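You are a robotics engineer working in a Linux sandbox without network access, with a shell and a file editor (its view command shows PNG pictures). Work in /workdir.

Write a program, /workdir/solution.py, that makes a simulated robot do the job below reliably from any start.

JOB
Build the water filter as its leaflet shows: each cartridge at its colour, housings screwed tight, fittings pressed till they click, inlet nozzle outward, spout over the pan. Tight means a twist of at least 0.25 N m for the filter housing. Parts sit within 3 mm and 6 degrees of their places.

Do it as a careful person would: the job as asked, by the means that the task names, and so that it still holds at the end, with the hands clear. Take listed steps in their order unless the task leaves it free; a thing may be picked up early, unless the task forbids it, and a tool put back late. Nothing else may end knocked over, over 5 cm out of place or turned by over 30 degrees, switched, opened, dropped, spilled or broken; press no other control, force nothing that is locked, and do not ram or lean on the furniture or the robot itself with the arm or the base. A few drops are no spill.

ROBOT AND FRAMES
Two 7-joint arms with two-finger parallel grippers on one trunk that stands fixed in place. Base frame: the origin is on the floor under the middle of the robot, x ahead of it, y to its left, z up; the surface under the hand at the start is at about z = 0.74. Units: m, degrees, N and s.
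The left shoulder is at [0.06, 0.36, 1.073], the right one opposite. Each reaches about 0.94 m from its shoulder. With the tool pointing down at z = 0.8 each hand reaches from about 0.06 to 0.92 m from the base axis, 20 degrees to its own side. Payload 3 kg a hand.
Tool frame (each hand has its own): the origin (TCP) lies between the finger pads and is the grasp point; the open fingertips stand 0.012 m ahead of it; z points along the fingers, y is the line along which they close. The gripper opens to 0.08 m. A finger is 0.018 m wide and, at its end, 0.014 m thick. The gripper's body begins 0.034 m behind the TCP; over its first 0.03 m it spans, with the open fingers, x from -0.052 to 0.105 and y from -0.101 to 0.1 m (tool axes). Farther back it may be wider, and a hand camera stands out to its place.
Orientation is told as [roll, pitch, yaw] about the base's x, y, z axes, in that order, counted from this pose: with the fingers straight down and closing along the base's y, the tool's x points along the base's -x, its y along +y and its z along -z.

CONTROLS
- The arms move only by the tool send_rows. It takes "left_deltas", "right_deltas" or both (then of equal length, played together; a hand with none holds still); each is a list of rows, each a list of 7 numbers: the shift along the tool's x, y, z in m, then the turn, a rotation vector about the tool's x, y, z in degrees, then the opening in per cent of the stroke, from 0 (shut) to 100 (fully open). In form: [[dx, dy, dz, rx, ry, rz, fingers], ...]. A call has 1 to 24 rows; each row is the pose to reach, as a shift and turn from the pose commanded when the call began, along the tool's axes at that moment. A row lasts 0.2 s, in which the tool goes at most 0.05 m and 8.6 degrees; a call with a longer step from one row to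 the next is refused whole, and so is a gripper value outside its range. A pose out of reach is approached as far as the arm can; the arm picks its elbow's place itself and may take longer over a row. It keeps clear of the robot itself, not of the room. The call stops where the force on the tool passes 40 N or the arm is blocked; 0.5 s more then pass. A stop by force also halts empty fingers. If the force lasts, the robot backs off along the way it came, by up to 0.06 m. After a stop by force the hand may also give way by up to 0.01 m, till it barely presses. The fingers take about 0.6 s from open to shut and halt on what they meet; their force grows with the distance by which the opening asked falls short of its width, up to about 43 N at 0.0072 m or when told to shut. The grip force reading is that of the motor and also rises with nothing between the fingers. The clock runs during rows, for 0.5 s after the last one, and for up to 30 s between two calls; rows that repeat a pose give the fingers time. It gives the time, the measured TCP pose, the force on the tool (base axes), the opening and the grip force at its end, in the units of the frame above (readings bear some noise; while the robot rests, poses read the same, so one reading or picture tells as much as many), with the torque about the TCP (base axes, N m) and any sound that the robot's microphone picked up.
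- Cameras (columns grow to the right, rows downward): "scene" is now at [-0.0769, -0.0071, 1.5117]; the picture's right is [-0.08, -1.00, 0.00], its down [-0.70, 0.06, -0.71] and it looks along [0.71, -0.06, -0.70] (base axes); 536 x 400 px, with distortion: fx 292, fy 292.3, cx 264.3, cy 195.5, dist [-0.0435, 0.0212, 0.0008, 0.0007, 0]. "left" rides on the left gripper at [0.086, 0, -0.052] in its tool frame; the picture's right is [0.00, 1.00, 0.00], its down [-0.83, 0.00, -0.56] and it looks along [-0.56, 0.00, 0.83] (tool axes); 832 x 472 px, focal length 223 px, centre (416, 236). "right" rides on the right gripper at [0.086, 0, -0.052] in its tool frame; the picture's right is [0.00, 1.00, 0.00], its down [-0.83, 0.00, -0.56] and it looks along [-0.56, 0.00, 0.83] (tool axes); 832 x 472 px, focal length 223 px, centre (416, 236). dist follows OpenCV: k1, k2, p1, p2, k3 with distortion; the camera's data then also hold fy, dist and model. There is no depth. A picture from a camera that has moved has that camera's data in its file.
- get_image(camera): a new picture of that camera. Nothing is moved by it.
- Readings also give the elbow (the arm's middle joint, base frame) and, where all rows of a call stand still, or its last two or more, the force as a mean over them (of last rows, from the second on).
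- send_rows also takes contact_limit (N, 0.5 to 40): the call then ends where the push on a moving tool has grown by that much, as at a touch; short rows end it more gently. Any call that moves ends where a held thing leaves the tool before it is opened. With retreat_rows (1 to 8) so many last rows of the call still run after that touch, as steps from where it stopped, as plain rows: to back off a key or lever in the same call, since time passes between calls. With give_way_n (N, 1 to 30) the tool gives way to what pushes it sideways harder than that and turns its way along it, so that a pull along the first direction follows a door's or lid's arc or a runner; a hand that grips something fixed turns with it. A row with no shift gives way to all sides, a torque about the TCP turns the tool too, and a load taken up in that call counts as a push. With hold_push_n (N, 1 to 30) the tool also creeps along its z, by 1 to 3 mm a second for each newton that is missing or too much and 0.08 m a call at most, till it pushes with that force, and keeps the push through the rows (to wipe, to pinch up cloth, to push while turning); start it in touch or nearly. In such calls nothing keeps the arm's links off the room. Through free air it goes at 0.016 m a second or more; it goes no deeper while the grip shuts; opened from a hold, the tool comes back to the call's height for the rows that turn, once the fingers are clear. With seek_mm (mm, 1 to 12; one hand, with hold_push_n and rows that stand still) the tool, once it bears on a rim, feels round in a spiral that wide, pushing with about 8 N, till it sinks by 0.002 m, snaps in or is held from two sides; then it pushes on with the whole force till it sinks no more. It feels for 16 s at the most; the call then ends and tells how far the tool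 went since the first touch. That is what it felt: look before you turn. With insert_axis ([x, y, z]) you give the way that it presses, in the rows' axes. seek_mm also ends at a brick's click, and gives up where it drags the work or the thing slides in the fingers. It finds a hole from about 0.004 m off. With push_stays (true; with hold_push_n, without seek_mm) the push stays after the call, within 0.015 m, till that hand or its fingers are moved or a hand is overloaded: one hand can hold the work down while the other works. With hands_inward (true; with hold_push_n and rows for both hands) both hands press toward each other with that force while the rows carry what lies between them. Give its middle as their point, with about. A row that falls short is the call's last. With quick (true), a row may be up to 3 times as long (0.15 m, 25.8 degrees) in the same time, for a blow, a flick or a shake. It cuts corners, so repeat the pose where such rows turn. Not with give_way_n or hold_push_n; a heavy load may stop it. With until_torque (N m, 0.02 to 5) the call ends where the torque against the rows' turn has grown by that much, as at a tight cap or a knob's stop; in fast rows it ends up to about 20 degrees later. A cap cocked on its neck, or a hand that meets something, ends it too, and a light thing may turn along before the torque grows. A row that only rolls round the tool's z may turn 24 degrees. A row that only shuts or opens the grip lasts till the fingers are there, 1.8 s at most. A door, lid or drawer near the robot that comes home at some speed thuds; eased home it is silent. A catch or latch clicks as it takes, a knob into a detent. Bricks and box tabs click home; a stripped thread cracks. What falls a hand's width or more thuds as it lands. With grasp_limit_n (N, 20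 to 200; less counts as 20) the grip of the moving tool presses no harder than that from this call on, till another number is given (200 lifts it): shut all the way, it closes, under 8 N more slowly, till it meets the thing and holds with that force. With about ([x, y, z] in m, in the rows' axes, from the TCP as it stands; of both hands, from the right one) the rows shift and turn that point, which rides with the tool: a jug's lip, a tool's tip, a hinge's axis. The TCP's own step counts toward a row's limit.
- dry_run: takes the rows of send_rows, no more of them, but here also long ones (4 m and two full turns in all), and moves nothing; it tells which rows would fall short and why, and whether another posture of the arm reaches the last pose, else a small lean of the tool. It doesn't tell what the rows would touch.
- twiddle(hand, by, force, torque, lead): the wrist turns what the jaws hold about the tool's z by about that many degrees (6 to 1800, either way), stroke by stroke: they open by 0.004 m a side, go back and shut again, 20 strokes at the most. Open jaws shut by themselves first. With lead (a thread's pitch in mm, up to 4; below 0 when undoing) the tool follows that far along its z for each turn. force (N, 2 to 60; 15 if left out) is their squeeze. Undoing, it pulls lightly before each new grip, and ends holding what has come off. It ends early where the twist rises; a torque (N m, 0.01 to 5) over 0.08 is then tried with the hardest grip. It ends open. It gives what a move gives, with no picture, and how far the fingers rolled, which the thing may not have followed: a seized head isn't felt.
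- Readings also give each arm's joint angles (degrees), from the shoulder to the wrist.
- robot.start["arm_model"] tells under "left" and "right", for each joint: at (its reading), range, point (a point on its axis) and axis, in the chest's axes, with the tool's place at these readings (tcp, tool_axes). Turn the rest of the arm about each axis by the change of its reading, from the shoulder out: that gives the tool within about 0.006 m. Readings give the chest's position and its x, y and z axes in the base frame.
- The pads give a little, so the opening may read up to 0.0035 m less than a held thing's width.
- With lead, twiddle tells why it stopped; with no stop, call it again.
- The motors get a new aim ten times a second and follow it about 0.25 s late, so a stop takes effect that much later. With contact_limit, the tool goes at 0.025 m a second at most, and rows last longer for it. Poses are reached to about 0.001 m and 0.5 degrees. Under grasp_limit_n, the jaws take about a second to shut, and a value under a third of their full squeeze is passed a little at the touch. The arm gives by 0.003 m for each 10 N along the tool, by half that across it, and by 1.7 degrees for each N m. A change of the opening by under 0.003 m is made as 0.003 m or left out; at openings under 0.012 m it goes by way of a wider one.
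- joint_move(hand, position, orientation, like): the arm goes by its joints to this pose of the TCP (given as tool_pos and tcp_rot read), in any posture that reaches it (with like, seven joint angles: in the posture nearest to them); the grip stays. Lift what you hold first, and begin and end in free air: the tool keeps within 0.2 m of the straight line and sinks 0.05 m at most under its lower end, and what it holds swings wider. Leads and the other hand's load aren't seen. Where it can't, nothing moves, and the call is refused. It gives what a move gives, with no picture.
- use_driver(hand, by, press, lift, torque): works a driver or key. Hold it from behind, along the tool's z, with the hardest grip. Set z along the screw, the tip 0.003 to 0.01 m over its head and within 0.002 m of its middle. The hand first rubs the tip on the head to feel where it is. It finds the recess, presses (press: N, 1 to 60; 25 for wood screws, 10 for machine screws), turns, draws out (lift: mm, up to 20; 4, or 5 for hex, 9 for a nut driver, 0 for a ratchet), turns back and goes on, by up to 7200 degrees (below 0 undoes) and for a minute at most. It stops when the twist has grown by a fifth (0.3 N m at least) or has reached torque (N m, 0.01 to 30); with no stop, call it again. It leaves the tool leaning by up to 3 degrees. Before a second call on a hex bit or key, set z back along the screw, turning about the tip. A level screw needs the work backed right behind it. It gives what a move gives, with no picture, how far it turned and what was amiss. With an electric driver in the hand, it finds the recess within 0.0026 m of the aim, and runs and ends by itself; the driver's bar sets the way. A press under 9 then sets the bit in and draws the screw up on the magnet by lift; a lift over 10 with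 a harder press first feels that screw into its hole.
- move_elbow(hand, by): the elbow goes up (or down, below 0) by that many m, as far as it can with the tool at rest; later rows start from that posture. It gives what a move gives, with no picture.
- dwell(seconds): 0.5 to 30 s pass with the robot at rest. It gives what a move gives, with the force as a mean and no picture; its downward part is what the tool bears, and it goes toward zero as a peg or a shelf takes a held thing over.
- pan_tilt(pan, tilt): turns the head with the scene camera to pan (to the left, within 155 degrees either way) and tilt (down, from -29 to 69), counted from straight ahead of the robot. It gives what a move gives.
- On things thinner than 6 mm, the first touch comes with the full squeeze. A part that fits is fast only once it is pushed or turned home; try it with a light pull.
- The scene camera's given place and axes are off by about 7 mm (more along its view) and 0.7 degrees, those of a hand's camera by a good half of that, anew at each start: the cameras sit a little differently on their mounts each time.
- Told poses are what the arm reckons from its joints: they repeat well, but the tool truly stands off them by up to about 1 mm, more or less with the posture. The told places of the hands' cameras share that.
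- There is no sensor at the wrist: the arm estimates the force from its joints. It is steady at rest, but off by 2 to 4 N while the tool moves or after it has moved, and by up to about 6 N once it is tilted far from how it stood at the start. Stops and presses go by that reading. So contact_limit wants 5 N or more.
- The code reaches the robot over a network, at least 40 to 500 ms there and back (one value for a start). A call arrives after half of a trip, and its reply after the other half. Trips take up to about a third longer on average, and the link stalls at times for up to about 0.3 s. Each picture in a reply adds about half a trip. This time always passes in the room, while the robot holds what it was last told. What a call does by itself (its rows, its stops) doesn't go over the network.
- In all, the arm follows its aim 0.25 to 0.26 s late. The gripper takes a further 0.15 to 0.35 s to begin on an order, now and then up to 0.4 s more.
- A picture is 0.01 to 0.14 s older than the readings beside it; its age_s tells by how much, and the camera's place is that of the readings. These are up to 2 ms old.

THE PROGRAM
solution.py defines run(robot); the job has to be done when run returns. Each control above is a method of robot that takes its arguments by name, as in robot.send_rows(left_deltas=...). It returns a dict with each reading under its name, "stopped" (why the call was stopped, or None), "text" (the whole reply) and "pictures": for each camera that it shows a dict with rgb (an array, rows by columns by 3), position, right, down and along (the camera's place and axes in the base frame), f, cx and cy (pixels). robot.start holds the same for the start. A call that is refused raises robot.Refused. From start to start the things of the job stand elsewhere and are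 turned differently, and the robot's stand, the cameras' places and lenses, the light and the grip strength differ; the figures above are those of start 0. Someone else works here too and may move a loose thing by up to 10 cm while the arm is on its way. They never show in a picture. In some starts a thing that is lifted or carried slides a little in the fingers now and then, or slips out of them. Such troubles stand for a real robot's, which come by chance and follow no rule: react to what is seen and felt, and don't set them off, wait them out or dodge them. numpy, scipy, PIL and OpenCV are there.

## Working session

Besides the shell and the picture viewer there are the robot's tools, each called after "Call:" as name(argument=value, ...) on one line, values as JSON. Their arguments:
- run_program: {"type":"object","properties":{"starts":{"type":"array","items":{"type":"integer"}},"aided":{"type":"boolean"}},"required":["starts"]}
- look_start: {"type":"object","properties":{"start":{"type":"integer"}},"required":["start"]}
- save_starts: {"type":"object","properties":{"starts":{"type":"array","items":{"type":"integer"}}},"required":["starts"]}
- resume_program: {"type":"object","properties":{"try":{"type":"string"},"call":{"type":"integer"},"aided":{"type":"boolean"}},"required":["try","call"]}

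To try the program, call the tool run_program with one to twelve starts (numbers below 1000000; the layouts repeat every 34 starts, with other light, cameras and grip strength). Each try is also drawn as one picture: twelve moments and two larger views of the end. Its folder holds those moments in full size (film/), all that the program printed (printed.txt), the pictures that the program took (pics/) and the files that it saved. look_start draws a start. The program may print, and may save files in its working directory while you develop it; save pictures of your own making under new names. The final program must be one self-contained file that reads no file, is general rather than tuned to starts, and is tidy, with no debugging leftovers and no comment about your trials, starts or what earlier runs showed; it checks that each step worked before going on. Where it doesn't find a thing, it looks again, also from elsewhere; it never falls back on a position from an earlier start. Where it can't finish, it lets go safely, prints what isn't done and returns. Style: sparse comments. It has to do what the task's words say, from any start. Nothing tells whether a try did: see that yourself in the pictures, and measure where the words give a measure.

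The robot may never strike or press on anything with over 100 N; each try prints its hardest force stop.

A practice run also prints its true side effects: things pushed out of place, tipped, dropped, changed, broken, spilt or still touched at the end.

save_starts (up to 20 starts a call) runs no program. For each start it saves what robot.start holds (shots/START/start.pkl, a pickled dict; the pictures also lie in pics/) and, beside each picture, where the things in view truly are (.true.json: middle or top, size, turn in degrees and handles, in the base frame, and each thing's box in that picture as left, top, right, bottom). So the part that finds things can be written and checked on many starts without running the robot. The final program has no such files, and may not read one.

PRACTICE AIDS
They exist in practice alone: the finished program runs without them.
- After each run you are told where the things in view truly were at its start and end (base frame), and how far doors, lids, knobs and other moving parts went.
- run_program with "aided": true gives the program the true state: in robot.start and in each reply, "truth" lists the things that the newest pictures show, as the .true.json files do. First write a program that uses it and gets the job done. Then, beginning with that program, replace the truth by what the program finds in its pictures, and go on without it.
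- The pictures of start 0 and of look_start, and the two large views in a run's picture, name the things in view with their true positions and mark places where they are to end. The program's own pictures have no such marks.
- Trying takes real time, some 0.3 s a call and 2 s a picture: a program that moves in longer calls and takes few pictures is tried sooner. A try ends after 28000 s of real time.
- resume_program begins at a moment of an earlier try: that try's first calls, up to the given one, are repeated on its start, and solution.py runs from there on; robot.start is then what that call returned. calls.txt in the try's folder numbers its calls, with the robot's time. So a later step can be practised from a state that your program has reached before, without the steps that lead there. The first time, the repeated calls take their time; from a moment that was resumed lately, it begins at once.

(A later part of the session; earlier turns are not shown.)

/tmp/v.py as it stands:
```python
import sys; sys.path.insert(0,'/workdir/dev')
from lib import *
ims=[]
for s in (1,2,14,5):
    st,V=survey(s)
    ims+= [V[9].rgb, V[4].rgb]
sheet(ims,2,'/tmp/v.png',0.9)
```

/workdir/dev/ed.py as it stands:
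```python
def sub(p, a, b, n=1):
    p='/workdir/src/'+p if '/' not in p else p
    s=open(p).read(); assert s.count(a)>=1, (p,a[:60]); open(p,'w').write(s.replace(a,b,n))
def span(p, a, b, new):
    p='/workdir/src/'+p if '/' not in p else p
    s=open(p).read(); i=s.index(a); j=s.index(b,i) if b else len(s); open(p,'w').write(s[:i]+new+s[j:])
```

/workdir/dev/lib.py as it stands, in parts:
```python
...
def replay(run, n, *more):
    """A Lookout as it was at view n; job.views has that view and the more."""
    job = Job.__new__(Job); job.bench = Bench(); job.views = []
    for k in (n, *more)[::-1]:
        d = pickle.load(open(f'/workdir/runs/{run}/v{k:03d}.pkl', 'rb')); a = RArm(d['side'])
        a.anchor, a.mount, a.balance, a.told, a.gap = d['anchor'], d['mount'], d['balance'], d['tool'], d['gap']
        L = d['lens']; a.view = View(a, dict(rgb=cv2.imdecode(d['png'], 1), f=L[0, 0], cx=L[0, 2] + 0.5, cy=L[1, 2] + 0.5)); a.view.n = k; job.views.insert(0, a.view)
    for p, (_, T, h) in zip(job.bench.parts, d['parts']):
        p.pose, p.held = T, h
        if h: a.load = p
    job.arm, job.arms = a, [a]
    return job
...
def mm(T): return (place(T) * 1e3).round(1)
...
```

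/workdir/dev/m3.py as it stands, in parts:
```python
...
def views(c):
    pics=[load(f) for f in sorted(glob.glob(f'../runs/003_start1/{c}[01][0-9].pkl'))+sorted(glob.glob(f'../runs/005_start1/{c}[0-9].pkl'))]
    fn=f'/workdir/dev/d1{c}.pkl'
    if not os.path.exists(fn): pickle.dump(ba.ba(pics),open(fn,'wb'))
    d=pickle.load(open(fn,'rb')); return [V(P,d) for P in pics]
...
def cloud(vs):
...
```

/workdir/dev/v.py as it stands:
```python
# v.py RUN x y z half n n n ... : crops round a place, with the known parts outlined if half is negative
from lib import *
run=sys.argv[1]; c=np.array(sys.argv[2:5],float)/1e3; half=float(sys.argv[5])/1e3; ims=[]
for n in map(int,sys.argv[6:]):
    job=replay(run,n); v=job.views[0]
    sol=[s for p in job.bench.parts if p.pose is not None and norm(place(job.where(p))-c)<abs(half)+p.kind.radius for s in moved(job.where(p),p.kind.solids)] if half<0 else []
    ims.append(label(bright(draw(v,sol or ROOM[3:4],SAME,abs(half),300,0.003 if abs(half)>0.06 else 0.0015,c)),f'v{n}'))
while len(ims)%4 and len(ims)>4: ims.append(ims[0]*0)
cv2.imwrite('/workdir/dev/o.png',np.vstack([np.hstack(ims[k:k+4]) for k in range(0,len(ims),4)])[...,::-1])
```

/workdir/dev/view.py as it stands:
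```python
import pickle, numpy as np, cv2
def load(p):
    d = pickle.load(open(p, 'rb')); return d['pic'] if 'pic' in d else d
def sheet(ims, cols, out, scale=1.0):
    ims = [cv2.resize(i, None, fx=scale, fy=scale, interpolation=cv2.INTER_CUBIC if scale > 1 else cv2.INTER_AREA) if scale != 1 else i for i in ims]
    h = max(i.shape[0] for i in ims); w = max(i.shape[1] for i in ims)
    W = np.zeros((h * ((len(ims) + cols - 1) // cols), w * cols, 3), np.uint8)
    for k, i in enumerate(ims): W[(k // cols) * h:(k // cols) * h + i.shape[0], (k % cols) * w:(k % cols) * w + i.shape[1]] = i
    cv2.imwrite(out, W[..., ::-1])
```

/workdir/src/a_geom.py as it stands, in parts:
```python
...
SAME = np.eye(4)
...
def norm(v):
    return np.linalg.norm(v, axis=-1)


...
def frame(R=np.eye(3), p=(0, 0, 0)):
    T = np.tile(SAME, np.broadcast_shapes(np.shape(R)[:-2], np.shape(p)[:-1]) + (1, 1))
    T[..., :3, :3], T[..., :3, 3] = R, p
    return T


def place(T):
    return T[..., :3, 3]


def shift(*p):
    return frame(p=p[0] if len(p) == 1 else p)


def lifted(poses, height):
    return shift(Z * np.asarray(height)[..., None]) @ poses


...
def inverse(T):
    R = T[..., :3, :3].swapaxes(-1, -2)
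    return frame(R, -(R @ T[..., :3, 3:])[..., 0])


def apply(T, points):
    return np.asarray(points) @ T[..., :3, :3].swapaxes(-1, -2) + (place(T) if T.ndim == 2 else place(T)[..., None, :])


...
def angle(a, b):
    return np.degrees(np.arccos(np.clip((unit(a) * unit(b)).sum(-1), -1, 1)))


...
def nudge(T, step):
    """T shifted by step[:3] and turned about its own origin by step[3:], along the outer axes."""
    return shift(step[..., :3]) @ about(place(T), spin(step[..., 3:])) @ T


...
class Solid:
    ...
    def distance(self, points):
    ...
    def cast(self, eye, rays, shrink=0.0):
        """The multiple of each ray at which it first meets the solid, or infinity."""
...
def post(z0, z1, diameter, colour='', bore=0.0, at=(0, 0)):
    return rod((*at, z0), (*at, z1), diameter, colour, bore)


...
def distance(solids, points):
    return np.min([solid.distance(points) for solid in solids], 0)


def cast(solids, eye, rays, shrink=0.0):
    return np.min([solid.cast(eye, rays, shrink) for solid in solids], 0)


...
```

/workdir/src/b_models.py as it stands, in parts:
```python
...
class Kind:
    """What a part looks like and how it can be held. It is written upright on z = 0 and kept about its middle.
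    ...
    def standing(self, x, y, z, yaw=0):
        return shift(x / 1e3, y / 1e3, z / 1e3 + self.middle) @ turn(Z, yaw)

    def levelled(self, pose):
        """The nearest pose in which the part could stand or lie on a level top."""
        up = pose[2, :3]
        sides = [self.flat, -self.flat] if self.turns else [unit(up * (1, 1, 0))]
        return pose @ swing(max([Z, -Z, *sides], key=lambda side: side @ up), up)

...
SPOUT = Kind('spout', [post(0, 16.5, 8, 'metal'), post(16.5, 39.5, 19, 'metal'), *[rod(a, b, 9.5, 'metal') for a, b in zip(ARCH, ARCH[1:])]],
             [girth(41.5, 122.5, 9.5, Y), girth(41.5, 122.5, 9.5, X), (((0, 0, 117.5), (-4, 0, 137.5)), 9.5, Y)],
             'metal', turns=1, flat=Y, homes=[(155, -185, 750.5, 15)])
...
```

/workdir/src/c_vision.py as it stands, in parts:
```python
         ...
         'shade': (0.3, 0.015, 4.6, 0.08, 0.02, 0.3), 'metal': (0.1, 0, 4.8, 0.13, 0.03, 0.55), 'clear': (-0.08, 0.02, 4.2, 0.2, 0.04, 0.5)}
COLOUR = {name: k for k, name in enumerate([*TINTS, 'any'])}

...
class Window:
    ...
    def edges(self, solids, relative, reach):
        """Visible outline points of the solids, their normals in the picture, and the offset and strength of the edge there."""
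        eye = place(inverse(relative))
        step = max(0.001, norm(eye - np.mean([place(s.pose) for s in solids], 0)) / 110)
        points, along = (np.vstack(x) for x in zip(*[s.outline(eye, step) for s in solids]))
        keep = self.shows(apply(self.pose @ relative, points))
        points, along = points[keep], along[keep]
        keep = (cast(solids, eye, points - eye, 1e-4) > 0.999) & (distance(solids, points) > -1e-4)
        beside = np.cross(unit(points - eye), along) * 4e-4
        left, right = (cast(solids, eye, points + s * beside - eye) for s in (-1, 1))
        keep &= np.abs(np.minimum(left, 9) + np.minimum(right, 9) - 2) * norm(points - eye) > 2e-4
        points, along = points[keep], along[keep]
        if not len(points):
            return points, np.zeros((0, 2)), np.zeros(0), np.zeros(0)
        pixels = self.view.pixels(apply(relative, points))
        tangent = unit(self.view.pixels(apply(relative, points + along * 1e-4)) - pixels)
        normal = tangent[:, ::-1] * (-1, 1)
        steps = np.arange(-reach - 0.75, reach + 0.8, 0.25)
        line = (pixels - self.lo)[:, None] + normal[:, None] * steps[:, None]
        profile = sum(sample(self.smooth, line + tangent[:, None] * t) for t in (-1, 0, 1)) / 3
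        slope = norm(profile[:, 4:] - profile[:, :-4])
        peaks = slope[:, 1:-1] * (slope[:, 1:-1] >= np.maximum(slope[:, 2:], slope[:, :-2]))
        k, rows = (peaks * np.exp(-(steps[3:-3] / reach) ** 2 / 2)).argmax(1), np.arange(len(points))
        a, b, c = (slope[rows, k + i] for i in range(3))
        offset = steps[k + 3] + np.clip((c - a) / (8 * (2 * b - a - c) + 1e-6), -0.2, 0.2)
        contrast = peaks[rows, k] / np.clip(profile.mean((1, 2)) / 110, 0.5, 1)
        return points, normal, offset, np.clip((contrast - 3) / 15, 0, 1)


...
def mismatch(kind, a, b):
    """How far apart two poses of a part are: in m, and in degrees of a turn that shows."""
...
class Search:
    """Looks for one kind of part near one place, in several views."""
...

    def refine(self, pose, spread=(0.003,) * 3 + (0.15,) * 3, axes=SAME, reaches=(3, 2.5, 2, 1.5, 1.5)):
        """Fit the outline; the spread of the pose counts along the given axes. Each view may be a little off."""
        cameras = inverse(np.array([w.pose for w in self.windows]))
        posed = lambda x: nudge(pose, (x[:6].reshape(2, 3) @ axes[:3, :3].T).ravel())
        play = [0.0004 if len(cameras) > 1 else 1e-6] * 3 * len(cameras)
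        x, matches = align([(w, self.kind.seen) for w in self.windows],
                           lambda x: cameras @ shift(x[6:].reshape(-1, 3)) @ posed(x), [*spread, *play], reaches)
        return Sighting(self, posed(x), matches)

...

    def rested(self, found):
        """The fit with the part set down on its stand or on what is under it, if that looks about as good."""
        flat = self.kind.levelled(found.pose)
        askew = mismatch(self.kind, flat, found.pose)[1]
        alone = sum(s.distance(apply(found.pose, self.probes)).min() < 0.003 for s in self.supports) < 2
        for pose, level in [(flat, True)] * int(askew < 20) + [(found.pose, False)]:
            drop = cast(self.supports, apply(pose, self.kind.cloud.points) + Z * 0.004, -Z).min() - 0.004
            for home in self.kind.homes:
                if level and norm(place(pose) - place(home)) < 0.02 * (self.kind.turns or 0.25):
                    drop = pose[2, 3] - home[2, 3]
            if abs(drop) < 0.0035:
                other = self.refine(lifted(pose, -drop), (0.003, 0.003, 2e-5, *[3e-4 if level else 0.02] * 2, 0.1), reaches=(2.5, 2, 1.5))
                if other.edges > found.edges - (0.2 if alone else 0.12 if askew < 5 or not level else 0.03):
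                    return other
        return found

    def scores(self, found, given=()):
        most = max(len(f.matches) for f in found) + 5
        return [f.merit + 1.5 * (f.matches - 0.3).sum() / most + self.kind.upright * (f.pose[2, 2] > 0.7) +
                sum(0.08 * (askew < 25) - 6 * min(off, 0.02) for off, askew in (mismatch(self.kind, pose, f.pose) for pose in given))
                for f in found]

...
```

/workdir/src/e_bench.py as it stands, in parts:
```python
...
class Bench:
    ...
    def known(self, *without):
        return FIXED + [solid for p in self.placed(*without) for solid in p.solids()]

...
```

View /workdir/dev/o.png

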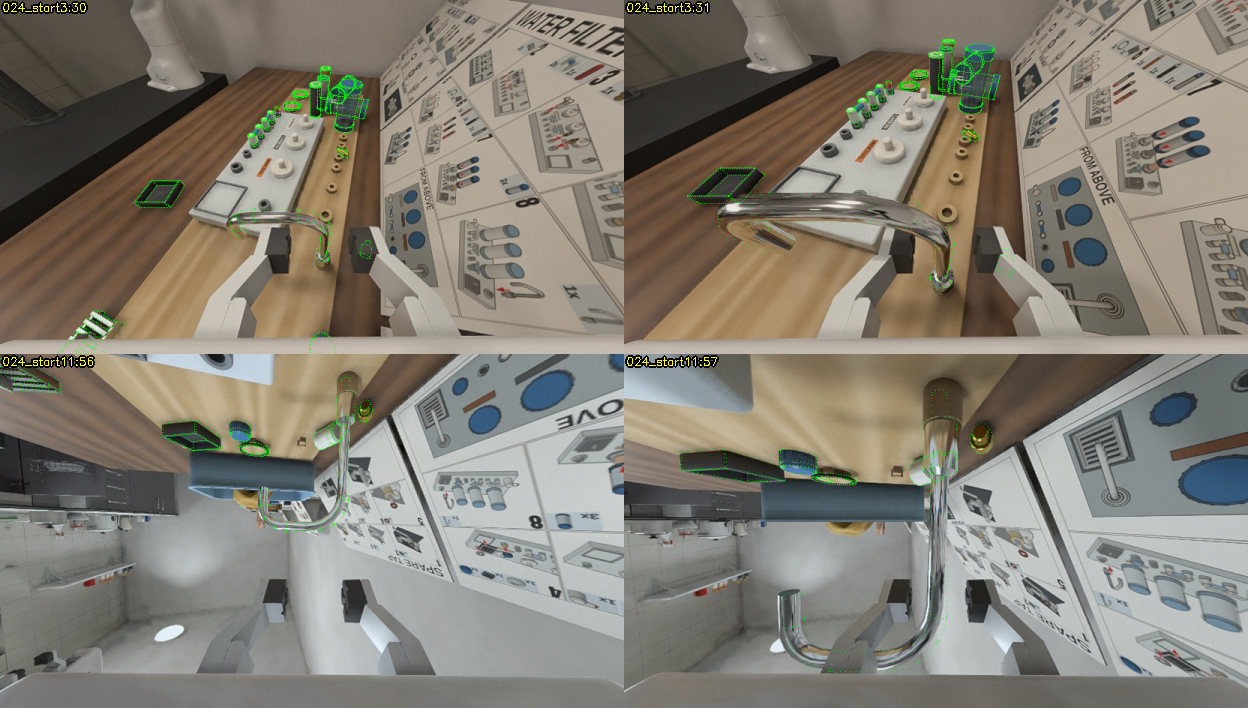

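```bash
cd /workdir; cp -r src /tmp/src_024; cat > /tmp/p1.py <<'E'
from ed import sub, span
f='src/c_vision.py'
sub(f,'''        """Visible outline points of the solids, their normals in the picture, and the offset and strength of the edge there."""''',
'''        """Visible outline points of the solids, their normals in the picture, and the offset and strength of the edge there.

        Offsets count in pixels, or in larger units where a point is very near; the normals are shortened to match.
        """''')
sub(f,'''        normal = tangent[:, ::-1] * (-1, 1)
        steps = np.arange(-reach - 0.75, reach + 0.8, 0.25)
        line = (pixels - self.lo)[:, None] + normal[:, None] * steps[:, None]
''','''        normal, scale = tangent[:, ::-1] * (-1, 1), np.clip(NEAR / apply(relative, points)[:, 2:], 1, 4)
        steps = np.arange(-reach - 0.75, reach + 0.8, 0.25)
        line = (pixels - self.lo)[:, None] + (normal * scale)[:, None] * steps[:, None]
''')
sub(f,'''        return points, normal, offset, np.clip''','''        return points, normal / scale, offset, np.clip''')
sub(f,'''COLOUR = {name''','''NEAR = 0.09
COLOUR = {name''')
sub(f,'''axes=SAME, reaches=(3, 2.5, 2, 1.5, 1.5)):
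        """Fit the outline; the spread of the pose counts along the given axes. Each view may be a little off."""''','''axes=SAME, reaches=(3, 2.5, 2, 1.5, 1.5), pivot=SAME):
        """Fit the outline; the spread of the pose counts along the given axes, at the pivot. Each view may be a little off."""''')
sub(f,'''        posed = lambda x: nudge(pose, (x[:6].reshape(2, 3) @ axes[:3, :3].T).ravel())''','''        posed = lambda x: nudge(pose @ pivot, (x[:6].reshape(2, 3) @ axes[:3, :3].T).ravel()) @ inverse(pivot)''')
span(f,'''    def rested(self, found):''','''    def scores(self''','''    def at_home(self, pose, home):
        """The fit with the part on its stand, turned as in that pose. It may lean a little if it is tall."""
        pose, tall = frame(self.kind.levelled(pose)[:3, :3], place(home)), self.kind.middle > 0.02
        spread = (0.0006, 0.0006, 2e-5, 0.025, 0.025, 0.1) if tall else (0.002, 0.002, 2e-5, 3e-4, 3e-4, 0.1)
        return self.refine(pose, spread, reaches=(4, 3, 2.5, 2, 1.5, 1.5), pivot=shift(0, 0, 0.01 - self.kind.middle))

    def rested(self, found):
        """The fit with the part set down on its stand or on what is under it, if that looks about as good."""
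        flat = self.kind.levelled(found.pose)
        askew = mismatch(self.kind, flat, found.pose)[1]
        for home in self.kind.homes:
            if askew < 20 and abs(flat[2, 2]) > 0.9 and norm(place(flat) - place(home)) < 0.02 * (self.kind.turns or 0.2):
                other = self.at_home(flat, home)
                if other.edges > found.edges - 0.15:
                    return other
        alone = sum(s.distance(apply(found.pose, self.probes)).min() < 0.003 for s in self.supports) < 2
        for pose, level in [(flat, True)] * int(askew < 20) + [(found.pose, False)]:
            drop = cast(self.supports, apply(pose, self.kind.cloud.points) + Z * 0.004, -Z).min() - 0.004
            if abs(drop) < 0.0035:
                other = self.refine(lifted(pose, -drop), (0.003, 0.003, 2e-5, *[3e-4 if level else 0.02] * 2, 0.1), reaches=(2.5, 2, 1.5))
                if other.edges > found.edges - (0.2 if alone else 0.12 if askew < 5 or not level else 0.03):
                    return other
        return found

''')
E
dev/py /tmp/p1.py; cat dev/ed.py; cat > dev/t1.py <<'E'
from lib import *
import lib
cases=[('024_start3',30,31),('024_start11',56,57),('024_start7',170,171),('024_start13',190,191),('024_start13',194,195),('024_start12',28,29),('024_start1',48,49),('024_start2',171,172),('024_start7',170,171,172,173),('024_start13',190,191,192,193)]
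ims=[]
for run,*ns in cases:
  for near in (0.01,0.09,0.13):
    lib.NEAR=near
    job=replay(run,*ns); p=[q for q in job.bench.parts if q.kind is SPOUT][0]
    if p.pose is None or abs(p.pose[2,3]-0.829)>0.01: print(run,'skip'); break
    S=Search(SPOUT,job.views,job.bench.known(p),place(p.pose),0.02)
    if not S.windows: print(run,'nowin'); break
    f=S.refine(p.pose); g=S.at_home(p.pose,SPOUT.homes[0])
    print(run,ns,near,mm(p.pose),'free',mm(f.pose),round(f.edges,2),round(f.fill,2),'home',mm(g.pose),round(g.edges,2),round(g.fill,2),'tilt %.1f yaw %.1f'%(angle(g.pose[:3,2],Z),np.degrees(np.arctan2(g.pose[1,0],g.pose[0,0]))))
E
dev/py dev/t1.py
```

```text
def sub(p, a, b, n=1):
    p='/workdir/src/'+p if '/' not in p else p
    s=open(p).read(); assert s.count(a)>=1, (p,a[:60]); open(p,'w').write(s.replace(a,b,n))
def span(p, a, b, new):
    p='/workdir/src/'+p if '/' not in p else p
    s=open(p).read(); i=s.index(a); j=s.index(b,i) if b else len(s); open(p,'w').write(s[:i]+new+s[j:])
024_start3 [30, 31] 0.01 [ 152.8 -185.7  829.1] free [ 152.6 -185.8  829.1] 0.4 0.32 home [ 154.3 -185.6  829.1] 0.36 0.32 tilt 0.3 yaw 14.1
024_start3 [30, 31] 0.09 [ 152.8 -185.7  829.1] free [ 152.4 -185.7  828.8] 0.46 0.34 home [ 154.  -185.7  829.1] 0.38 0.34 tilt 0.1 yaw 13.7
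024_start3 [30, 31] 0.13 [ 152.8 -185.7  829.1] free [ 152.3 -185.9  828.7] 0.53 0.32 home [ 153.7 -185.8  829.1] 0.43 0.4 tilt 0.4 yaw 13.4
024_start11 [56, 57] 0.01 [ 153.4 -185.3  829.1] free [ 153.5 -186.   829.7] 0.38 -0.02 home [ 154.5 -186.6  829.1] 0.37 -0.03 tilt 0.6 yaw 14.0
024_start11 [56, 57] 0.09 [ 153.4 -185.3  829.1] free [ 153.4 -185.9  829.9] 0.38 -0.02 home [ 154.5 -186.6  829.1] 0.36 -0.03 tilt 0.6 yaw 14.0
024_start11 [56, 57] 0.13 [ 153.4 -185.3  829.1] free [ 152.8 -185.7  830.1] 0.5 -0.02 home [ 154.4 -186.5  829.1] 0.4 -0.05 tilt 0.6 yaw 14.3
024_start7 [170, 171] 0.01 [ 152.5 -187.6  829.1] free [ 149.5 -186.5  825.4] 0.51 0.58 home [ 152.9 -185.4  829.1] 0.45 0.47 tilt 1.3 yaw 9.0
024_start7 [170, 171] 0.09 [ 152.5 -187.6  829.1] free [ 149.5 -186.5  825.4] 0.51 0.58 home [ 152.9 -185.4  829.1] 0.45 0.47 tilt 1.3 yaw 9.0
024_start7 [170, 171] 0.13 [ 152.5 -187.6  829.1] free [ 149.6 -186.5  825.5] 0.51 0.59 home [ 152.9 -185.4  829.1] 0.45 0.47 tilt 1.3 yaw 9.0
024_start13 [190, 191] 0.01 [ 152.  -188.   829.1] free [ 149.4 -188.4  826.7] 0.44 0.54 home [ 153.2 -185.4  829.1] 0.44 0.38 tilt 0.5 yaw 9.7
024_start13 [190, 191] 0.09 [ 152.  -188.   829.1] free [ 149.4 -188.4  826.7] 0.44 0.54 home [ 153.2 -185.4  829.1] 0.44 0.38 tilt 0.5 yaw 9.7
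024_start13 [190, 191] 0.13 [ 152.  -188.   829.1] free [ 149.4 -188.4  826.7] 0.43 0.53 home [ 153.  -185.5  829.1] 0.45 0.39 tilt 0.7 yaw 9.7
024_start13 [194, 195] 0.01 [ 147.9 -186.1  829.1] free [ 145.1 -187.1  825.8] 0.61 0.55 home [ 152.2 -185.5  829.1] 0.57 0.51 tilt 1.5 yaw 14.1
024_start13 [194, 195] 0.09 [ 147.9 -186.1  829.1] free [ 145.1 -187.1  825.8] 0.61 0.55 home [ 152.2 -185.5  829.1] 0.57 0.51 tilt 1.5 yaw 14.1
024_start13 [194, 195] 0.13 [ 147.9 -186.1  829.1] free [ 145.1 -187.1  825.8] 0.62 0.55 home [ 151.9 -185.5  829.1] 0.58 0.49 tilt 1.7 yaw 14.3
024_start12 [28, 29] 0.01 [ 153.  -185.5  829.1] free [ 152.5 -184.5  828.5] 0.42 0.19 home [ 154.  -184.3  829.1] 0.33 0.2 tilt 0.7 yaw 15.1
024_start12 [28, 29] 0.09 [ 153.  -185.5  829.1] free [ 152.4 -184.4  828.6] 0.42 0.19 home [ 153.9 -184.   829.1] 0.35 0.19 tilt 0.7 yaw 15.6
024_start12 [28, 29] 0.13 [ 153.  -185.5  829.1] free [ 152.  -184.6  829.9] 0.54 0.22 home [ 153.7 -183.5  829.1] 0.38 0.19 tilt 1.1 yaw 16.1
024_start1 [48, 49] 0.01 [ 153.1 -185.6  829.1] free [ 152.5 -185.6  828.7] 0.35 0.14 home [ 154.9 -185.7  829.1] 0.29 0.08 tilt 0.5 yaw 13.9
024_start1 [48, 49] 0.09 [ 153.1 -185.6  829.1] free [ 152.5 -185.7  828.7] 0.36 0.15 home [ 154.9 -185.7  829.1] 0.29 0.09 tilt 0.5 yaw 13.8
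024_start1 [48, 49] 0.13 [ 153.1 -185.6  829.1] free [ 152.  -184.9  829.4] 0.39 0.17 home [ 155.5 -184.5  829.1] 0.35 0.1 tilt 0.4 yaw 15.7
024_start2 [171, 172] 0.01 [ 153.9 -185.5  829.1] free [ 152.  -185.6  826.8] 0.52 0.57 home [ 153.9 -185.1  829.1] 0.48 0.56 tilt 1.2 yaw 14.4
024_start2 [171, 172] 0.09 [ 153.9 -185.5  829.1] free [ 152.  -185.6  826.8] 0.52 0.57 home [ 153.9 -185.1  829.1] 0.48 0.56 tilt 1.2 yaw 14.4
024_start2 [171, 172] 0.13 [ 153.9 -185.5  829.1] free [ 152.  -185.6  826.7] 0.53 0.57 home [ 153.8 -185.2  829.1] 0.48 0.56 tilt 1.3 yaw 14.4
024_start7 [170, 171, 172, 173] 0.01 [ 152.5 -187.6  829.1] free [ 152.9 -186.4  830.2] 0.48 0.51 home [ 153.7 -185.4  829.1] 0.41 0.42 tilt 0.5 yaw 8.9
024_start7 [170, 171, 172, 173] 0.09 [ 152.5 -187.6  829.1] free [ 152.9 -186.4  830.2] 0.48 0.51 home [ 153.7 -185.4  829.1] 0.41 0.42 tilt 0.5 yaw 8.9
024_start7 [170, 171, 172, 173] 0.13 [ 152.5 -187.6  829.1] free [ 152.9 -186.4  830.1] 0.48 0.51 home [ 153.7 -185.4  829.1] 0.41 0.42 tilt 0.4 yaw 8.9
024_start13 [190, 191, 192, 193] 0.01 [ 152.  -188.   829.1] free [ 152.5 -186.   829.9] 0.46 0.33 home [ 154.  -185.3  829.1] 0.41 0.19 tilt 0.1 yaw 9.7
024_start13 [190, 191, 192, 193] 0.09 [ 152.  -188.   829.1] free [ 152.5 -186.   829.9] 0.46 0.33 home [ 154.  -185.3  829.1] 0.41 0.19 tilt 0.1 yaw 9.7
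024_start13 [190, 191, 192, 193] 0.13 [ 152.  -188.   829.1] free [ 152.4 -186.   830. ] 0.46 0.34 home [ 154.1 -185.3  829.1] 0.42 0.19 tilt 0.2 yaw 9.6
```

```bash
cd /workdir; sed -i 's/^NEAR = 0.09/NEAR = 0.13/' src/c_vision.py; cat > dev/t1.py <<'E'
from lib import *
import lib
for s in (1,2,3,6,7,8,9,11,12,13):
    run=f'024_start{s}'
    job=replay(run,11,*range(1,11)); p=[q for q in job.bench.parts if q.kind is SPOUT][0]
    vs=[replay(run,n).views[0] for n in range(1,11)]
    a=pickle.load(open(f'/workdir/runs/{run}/'+sorted(os.path.basename(f) for f in glob.glob(f'/workdir/runs/{run}/ck*.pkl'))[0],'rb'))['arms']
    for v in vs:
        d=a[v.arm.side=='right']; v.arm.anchor,v.arm.mount,v.arm.balance=d['anchor'],d['mount'],d['balance']
    S=Search(SPOUT,vs,job.bench.known(p),place(p.pose),0.02)
    f=S.refine(S.refine(p.pose).pose); T=f.pose
    print(s,len(S.windows),mm(T),'foot',(apply(T,Z*(0.0165-SPOUT.middle))*1e3).round(1),'tilt',(T[:2,2]*57.3).round(1),'yaw %.1f'%np.degrees(np.arctan2(T[1,0],T[0,0])),round(f.edges,2))
K=Kind('st',[post(0,18,18,'board',8)])
for run,ns in (('024_start3',range(33,120)),('024_start1',range(51,110)),('024_start11',range(60,120))):
    out=[]
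    for n in ns:
        job=replay(run,n); v=job.views[0]; T=K.standing(155,-185,749)
        if apply(inverse(v.pose),place(T))[2]>0.2 or norm(place(v.pose)-place(T))>0.22: continue
        S=Search(K,[v],[s for s in job.bench.known() if s.distance(place(T))>0.001],place(T),0.01,loose=False)
        if S.windows:
            f=S.refine(T,(0.003,0.003,1e-4,1e-4,1e-4,1e-4))
            if f.edges>0.45: out.append(mm(f.pose)[:2])
    print(run,len(out),np.median(out,0),np.std(out,0))
E
dev/py dev/t1.py
```

```text
1 7 [ 152.4 -185.8  830. ] foot [ 154.7 -184.9  767.9] tilt [-2.1 -0.8] yaw 14.7 0.54
2 7 [ 152.6 -185.7  830.6] foot [ 154.5 -184.6  768.5] tilt [-1.7 -1. ] yaw 14.5 0.51
3 7 [ 152.5 -185.9  830.1] foot [ 154.7 -185.   768. ] tilt [-2.1 -0.8] yaw 14.7 0.56
6 7 [ 152.3 -186.8  830.5] foot [ 154.8 -184.6  768.5] tilt [-2.3 -2. ] yaw 9.5 0.51
7 7 [ 152.4 -186.5  831.1] foot [ 154.2 -184.2  769.1] tilt [-1.7 -2.1] yaw 9.4 0.48
8 7 [ 152.3 -185.9  830.2] foot [ 154.7 -184.8  768.1] tilt [-2.2 -1. ] yaw 14.7 0.55
9 7 [ 152.7 -185.6  830. ] foot [ 154.5 -184.7  767.9] tilt [-1.7 -0.8] yaw 14.7 0.54
11 7 [ 152.6 -185.7  830.1] foot [ 154.8 -184.7  768. ] tilt [-2. -1.] yaw 14.9 0.54
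12 7 [ 152.4 -185.7  830.8] foot [ 154.3 -185.3  768.7] tilt [-1.8 -0.3] yaw 14.9 0.57
13 7 [ 152.1 -186.5  830.3] foot [ 154.6 -184.8  768.3] tilt [-2.3 -1.6] yaw 9.7 0.48
024_start3 2 [ 156.3  -183.35] [0.   0.05]
024_start1 0 nan nan
024_start11 0 nan nan
numpy/_core/fromnumeric.py:3860: RuntimeWarning: Mean of empty slice.
  return _methods._mean(a, axis=axis, dtype=dtype,
numpy/_core/_methods.py:144: RuntimeWarning: invalid value encountered in scalar divide
  ret = ret.dtype.type(ret / rcount)
numpy/_core/_methods.py:222: RuntimeWarning: Degrees of freedom <= 0 for slice
  ret = _var(a, axis=axis, dtype=dtype, out=out, ddof=ddof,
numpy/_core/_methods.py:180: RuntimeWarning: invalid value encountered in divide
  arrmean = um.true_divide(arrmean, div, out=arrmean,
numpy/_core/_methods.py:214: RuntimeWarning: invalid value encountered in scalar divide
  ret = ret.dtype.type(ret / rcount)
```

```bash
cd /workdir; grep -h "LOCATE" runs/024_start*/log.txt runs/022_start*/log.txt | awk '{for(i=1;i<=NF;i++) if($i=="turn" && $(i+1)>14) print}' | cut -c9-160; echo; grep -h "LOCATE.*LOST" runs/024_start*/log.txt | cut -c9-140
```

```text
 v[67, 68] inlet elbow (-159.9 0.2 760.0) -> (-159.1 -0.1 760.0) tilt 180 turn 180.0 q 0.73 e 0.63 f 0.74 s 1.4 lead 0.03
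 v[67, 68, 69, 70] inlet elbow (-159.1 -0.1 760.0) -> (-160.0 -0.4 760.0) tilt 0 turn 180.0 q 0.70 e 0.60 f 0.78 s 3.6 lead 0.18
 v[87, 88] tap knob (196.1 -393.9 753.2) -> (196.5 -391.7 750.8) tilt 169 turn 163.7 q 0.69 e 0.59 f 0.98 s 2.2 lead 0.07
 v[87, 88, 89, 90] tap knob (196.5 -391.7 750.8) -> (196.3 -393.1 753.4) tilt 165 turn 16.7 q 0.65 e 0.55 f 0.96 s 5.3 lead 0.17
 v[34, 35] inlet sieve (115.7 -430.9 751.3) -> (115.7 -433.5 754.4) tilt 90 turn 20.3 q 0.69 e 0.59 f 0.77 s 0.5 lead 0.09
 v[41, 42] spout collar (-159.8 -0.4 757.7) -> (-144.4 0.0 744.5) tilt 0 turn 63.5 q 0.66 e 0.56 f 0.58 s 1.6 lead 0.40
 v[43, 44] inlet sieve (115.6 -432.2 747.0) -> (115.7 -429.5 753.7) tilt 170 turn 80.9 q 0.76 e 0.66 f 0.96 s 1.3 lead 0.00
 v[43, 44, 45, 46] inlet sieve (115.7 -429.5 753.7) -> (115.8 -432.1 746.7) tilt 90 turn 80.2 q 0.83 e 0.73 f 0.88 s 3.4 lead 0.38
 v[47, 48] inlet sieve (115.8 -432.1 746.7) -> (115.4 -429.1 759.3) tilt 28 turn 61.7 q 0.75 e 0.65 f 0.93 s 1.4 lead 0.03
 v[47, 48, 49, 50] inlet sieve (115.4 -429.1 759.3) -> (115.7 -432.3 749.8) tilt 88 turn 59.9 q 0.76 e 0.66 f 0.88 s 3.2 lead 0.49
 v[83, 84] inlet elbow (-159.8 -120.1 754.2) -> (-157.7 -115.4 753.6) tilt 90 turn 14.3 q 0.80 e 0.70 f 0.91 s 2.2 lead 0.48
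 v[82, 83] inlet elbow (-159.8 -59.2 760.3) -> (-160.2 -60.4 760.0) tilt 0 turn 15.0 q 0.74 e 0.64 f 0.66 s 1.3 lead 0.28
 v[217, 218] spout (-4.0 -123.6 801.7) -> (-8.2 -117.3 801.5) tilt 78 turn 142.2 q 0.56 e 0.46 f 0.54 s 2.6 lead 0.51
 v[54, 55] inlet elbow (-159.4 59.5 753.4) -> (-157.0 63.4 753.6) tilt 90 turn 15.0 q 0.79 e 0.69 f 0.92 s 2.3 lead 0.38
 v[68, 69] spout collar (-160.0 -119.7 757.5) -> (-147.9 -126.4 744.5) tilt 0 turn 63.4 q 0.80 e 0.70 f 0.65 s 2.3 lead 0.54
 v[148, 149] filter housing (159.7 363.7 776.6) -> (160.8 361.9 776.5) tilt 90 turn 179.9 q 0.63 e 0.53 f 0.79 s 2.2 lead 0.06
 v[161, 162] filter housing (161.0 361.8 776.6) -> (159.0 362.9 776.6) tilt 90 turn 179.9 q 0.66 e 0.56 f 0.64 s 2.6 lead 0.29
 v[165, 166] filter housing (159.0 363.2 776.6) -> (160.6 361.4 776.6) tilt 90 turn 179.5 q 0.64 e 0.54 f 0.79 s 2.2 lead 0.08
 v[169, 170] filter housing (160.8 361.3 776.6) -> (159.1 363.1 776.6) tilt 90 turn 179.9 q 0.61 e 0.51 f 0.69 s 3.0 lead 0.36
 v[173, 174] filter housing (159.0 363.4 776.6) -> (160.7 361.6 776.6) tilt 90 turn 179.8 q 0.66 e 0.56 f 0.79 s 2.2 lead 0.06
 v[177, 178] filter housing (160.8 361.4 776.5) -> (159.0 363.1 776.4) tilt 90 turn 179.8 q 0.55 e 0.45 f 0.69 s 3.0 lead 0.37
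 v[56, 57] inlet elbow (-159.6 60.1 754.6) -> (-160.8 64.9 753.5) tilt 90 turn 15.3 q 0.74 e 0.64 f 0.93 s 2.3 lead 0.57
 v[43, 44] flush stopper (-160.1 -60.0 747.4) -> (-157.9 -55.1 747.8) tilt 90 turn 27.1 q 0.68 e 0.58 f 0.91 s 2.3 lead 0.54
 v[61, 62] inlet elbow (-159.5 60.2 753.2) -> (-160.5 60.5 753.6) tilt 89 turn 15.7 q 0.74 e 0.64 f 0.97 s 2.1 lead 0.47
 v[78, 79] inlet elbow (-160.1 60.0 760.0) -> (-160.1 59.4 760.0) tilt 0 turn 17.4 q 0.75 e 0.65 f 0.72 s 1.3 lead 0.21
 v[98, 99] spout collar (-159.8 -180.2 758.3) -> (-150.8 -185.8 744.7) tilt 1 turn 63.8 q 0.80 e 0.70 f 0.64 s 2.3 lead 0.68
 v[71, 72] inlet elbow (197.1 -260.1 758.0) -> (196.3 -261.3 758.2) tilt 108 turn 171.8 q 0.84 e 0.74 f 0.94 s 2.0 lead 0.34
 v[78, 79] inlet elbow (-160.0 120.3 754.7) -> (-154.1 124.2 753.6) tilt 90 turn 14.6 q 0.77 e 0.67 f 0.81 s 1.9 lead 0.36
 v[23, 24] link tube (-159.9 0.3 751.2) -> (-164.5 3.9 747.6) tilt 90 turn 28.7 q 0.84 e 0.74 f 0.89 s 2.2 lead 0.91
 v[63, 64] inlet elbow (-160.2 60.3 756.7) -> (-163.1 61.6 753.6) tilt 90 turn 15.3 q 0.75 e 0.65 f 0.92 s 2.1 lead 0.49
 v[71, 72] inlet elbow (-159.7 59.8 756.3) -> (-159.1 62.5 753.8) tilt 91 turn 14.2 q 0.73 e 0.63 f 0.87 s 2.4 lead 0.48
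 v[92, 93] inlet elbow (-159.5 0.3 757.5) -> (-158.7 -3.5 753.5) tilt 90 turn 14.9 q 0.80 e 0.70 f 0.85 s 2.3 lead 0.52
 v[19, 20] link tube (-159.5 59.7 747.0) -> (-155.9 62.6 747.6) tilt 90 turn 14.8 q 0.82 e 0.72 f 0.89 s 2.7 lead 1.00
 v[40, 41] link tube (-160.0 59.7 749.1) -> (-163.2 61.5 747.6) tilt 90 turn 17.5 q 0.71 e 0.61 f 0.91 s 2.6 lead 1.00
 v[78, 79] inlet elbow (-160.0 0.6 760.1) -> (-160.4 -0.2 760.0) tilt 0 turn 15.7 q 0.69 e 0.59 f 0.87 s 1.3 lead 0.32
 v[94, 95] spout collar (45.1 -134.7 784.5) -> (37.0 -133.0 800.5) tilt 50 turn 50.2 q 0.42 e 0.32 f 0.78 s 1.5 lead 0.22
 v[96, 97] spout collar (37.0 -133.0 800.5) -> (45.2 -133.0 791.8) tilt 20 turn 61.0 q 0.57 e 0.47 f 0.61 s 0.6 lead 0.43
 v[96, 97, 98, 99] spout collar (45.2 -133.0 791.8) -> (45.0 -134.9 784.5) tilt 0 turn 19.8 q 0.54 e 0.44 f 0.49 s 2.7 lead 0.32
 v[57, 58] inlet elbow (-159.8 60.0 754.2) -> (-161.7 65.7 753.7) tilt 89 turn 15.5 q 0.75 e 0.65 f 0.93 s 2.3 lead 0.59
 v[68, 69] spout collar (135.3 -330.5 762.5) -> (125.5 -332.6 769.6) tilt 14 turn 14.1 q 0.53 e 0.43 f 0.56 s 2.2 lead 0.30
 v[22, 23] link tube (-159.7 60.3 747.9) -> (-162.6 59.6 747.6) tilt 90 turn 15.3 q 0.72 e 0.62 f 0.90 s 2.6 lead 1.00
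 v[31, 32] link tube (-159.7 59.9 747.8) -> (-153.6 52.8 747.6) tilt 90 turn 29.2 q 0.83 e 0.73 f 0.88 s 2.7 lead 1.00
 v[75, 76] inlet elbow (-159.9 60.1 755.4) -> (-161.9 64.6 753.5) tilt 90 turn 14.4 q 0.73 e 0.63 f 0.92 s 2.1 lead 0.43
 v[125, 126] drip grid (-145.7 -330.0 752.3) -> (-149.8 -330.9 752.2) tilt 0 turn 180.0 q 0.71 e 0.61 f 0.84 s 2.1 lead 0.33
 v[87, 88] spout collar (-159.8 -119.8 757.7) -> (-144.2 -125.9 744.5) tilt 0 turn 63.5 q 0.76 e 0.66 f 0.53 s 1.5 lead 0.38

 v[39, 40] flush stopper (-40.0 -135.1 791.8) -> LOST q 0.37 e 0.36 f 0.06 s 1.9 lead 0.18
 v[56, 57] spout (153.4 -185.3 829.1) -> LOST q 0.40 e 0.37 f 0.12 s 1.8 lead 0.08
 v[186, 187] spout (45.4 -126.7 864.3) -> LOST q 0.20 e 0.18 f 0.07 s 2.3 lead 1.00
 v[63, 64] inlet elbow (-159.6 0.6 760.0) -> LOST q 0.26 e 0.27 f -0.06 s 1.3 lead 0.09
 v[30, 31] spout (152.8 -185.7 829.1) -> LOST q 0.36 e 0.26 f 0.50 s 2.7 lead 0.53
 v[86, 87] inlet elbow (-159.3 120.6 776.3) -> LOST q 0.24 e 0.14 f 0.57 s 2.3 lead 1.00
```

```bash
cd /workdir; grep -n "LOCATE.*housing" runs/024_start13/log.txt | cut -c1-160 | head -20;  dev/py dev/v.py 024_start13 160 363 776 90 148 149 161 162 163 164 150 151
```

```text
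1182:  LOCATE v[139, 140] filter housing (137.2 277.1 809.5) -> (137.3 276.8 809.5) tilt 0 turn 0.0 q 0.63 e 0.53 f 0.61 s 2.8 lead 0.80
1213:  LOCATE v[144, 145] filter housing (40.3 125.0 851.5) -> (39.3 125.0 852.1) tilt 1 turn 0.7 q 0.60 e 0.50 f 0.66 s 3.3 lead 0.63
1228:  LOCATE v[146, 147] filter housing (39.3 125.0 844.0) -> (39.5 124.9 844.1) tilt 1 turn 0.1 q 0.57 e 0.47 f 0.60 s 3.0 lead 0.64
1242:  LOCATE v[148, 149] filter housing (159.7 363.7 776.6) -> (160.8 361.9 776.5) tilt 90 turn 179.9 q 0.63 e 0.53 f 0.79 s 2.2 lead 0.06
1250:  LOCATE v[148, 149, 150, 151] filter housing (160.8 361.9 776.5) -> (161.0 361.8 776.6) tilt 90 turn 0.0 q 0.59 e 0.49 f 0.70 s 4.2 lead 0.20
1266:  LOCATE v[152, 153] filter housing (174.6 158.6 776.6) -> (173.2 158.4 776.6) tilt 90 turn 0.2 q 0.62 e 0.52 f 0.86 s 3.0 lead 0.72
1303:  LOCATE v[157, 158] filter housing (40.0 40.4 852.3) -> (39.6 39.9 851.9) tilt 0 turn 0.3 q 0.62 e 0.52 f 0.83 s 2.8 lead 0.89
1316:  LOCATE v[159, 160] filter housing (39.6 39.9 845.0) -> (39.4 39.7 844.2) tilt 1 turn 0.2 q 0.59 e 0.49 f 0.81 s 3.0 lead 0.92
1329:  LOCATE v[161, 162] filter housing (161.0 361.8 776.6) -> (159.0 362.9 776.6) tilt 90 turn 179.9 q 0.66 e 0.56 f 0.64 s 2.6 lead 0.29
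1337:  LOCATE v[161, 162, 163, 164] filter housing (159.0 362.9 776.6) -> (159.0 363.2 776.6) tilt 90 turn 0.3 q 0.63 e 0.53 f 0.74 s 5.2 lead 0.58
1352:  LOCATE v[165, 166] filter housing (159.0 363.2 776.6) -> (160.6 361.4 776.6) tilt 90 turn 179.5 q 0.64 e 0.54 f 0.79 s 2.2 lead 0.08
1360:  LOCATE v[165, 166, 167, 168] filter housing (160.6 361.4 776.6) -> (160.8 361.3 776.6) tilt 90 turn 0.1 q 0.60 e 0.50 f 0.69 s 4.2 lead 0.16
1377:  LOCATE v[169, 170] filter housing (160.8 361.3 776.6) -> (159.1 363.1 776.6) tilt 90 turn 179.9 q 0.61 e 0.51 f 0.69 s 3.0 lead 0.36
1383:  LOCATE v[169, 170, 171, 172] filter housing (159.1 363.1 776.6) -> (159.0 363.4 776.6) tilt 90 turn 0.0 q 0.61 e 0.51 f 0.77 s 5.6 lead 0.62
1399:  LOCATE v[173, 174] filter housing (159.0 363.4 776.6) -> (160.7 361.6 776.6) tilt 90 turn 179.8 q 0.66 e 0.56 f 0.79 s 2.2 lead 0.06
1407:  LOCATE v[173, 174, 175, 176] filter housing (160.7 361.6 776.6) -> (160.8 361.4 776.5) tilt 90 turn 0.1 q 0.61 e 0.51 f 0.70 s 4.2 lead 0.31
1424:  LOCATE v[177, 178] filter housing (160.8 361.4 776.5) -> (159.0 363.1 776.4) tilt 90 turn 179.8 q 0.55 e 0.45 f 0.69 s 3.0 lead 0.37
1430:  LOCATE v[177, 178, 179, 180] filter housing (159.0 363.1 776.4) -> (159.1 363.3 776.4) tilt 90 turn 0.1 q 0.62 e 0.52 f 0.77 s 5.7 lead 0.50
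1446:  LOCATE v[181, 182] filter housing (159.1 363.3 776.4) -> (159.2 363.6 776.4) tilt 90 turn 0.3 q 0.61 e 0.51 f 0.87 s 1.7 lead 0.03
1479:  LOCATE v[186, 187] filter housing (40.0 -44.6 851.4) -> (40.2 -44.8 851.5) tilt 0 turn 0.5 q 0.56 e 0.46 f 0.62 s 2.2 lead 0.61
```

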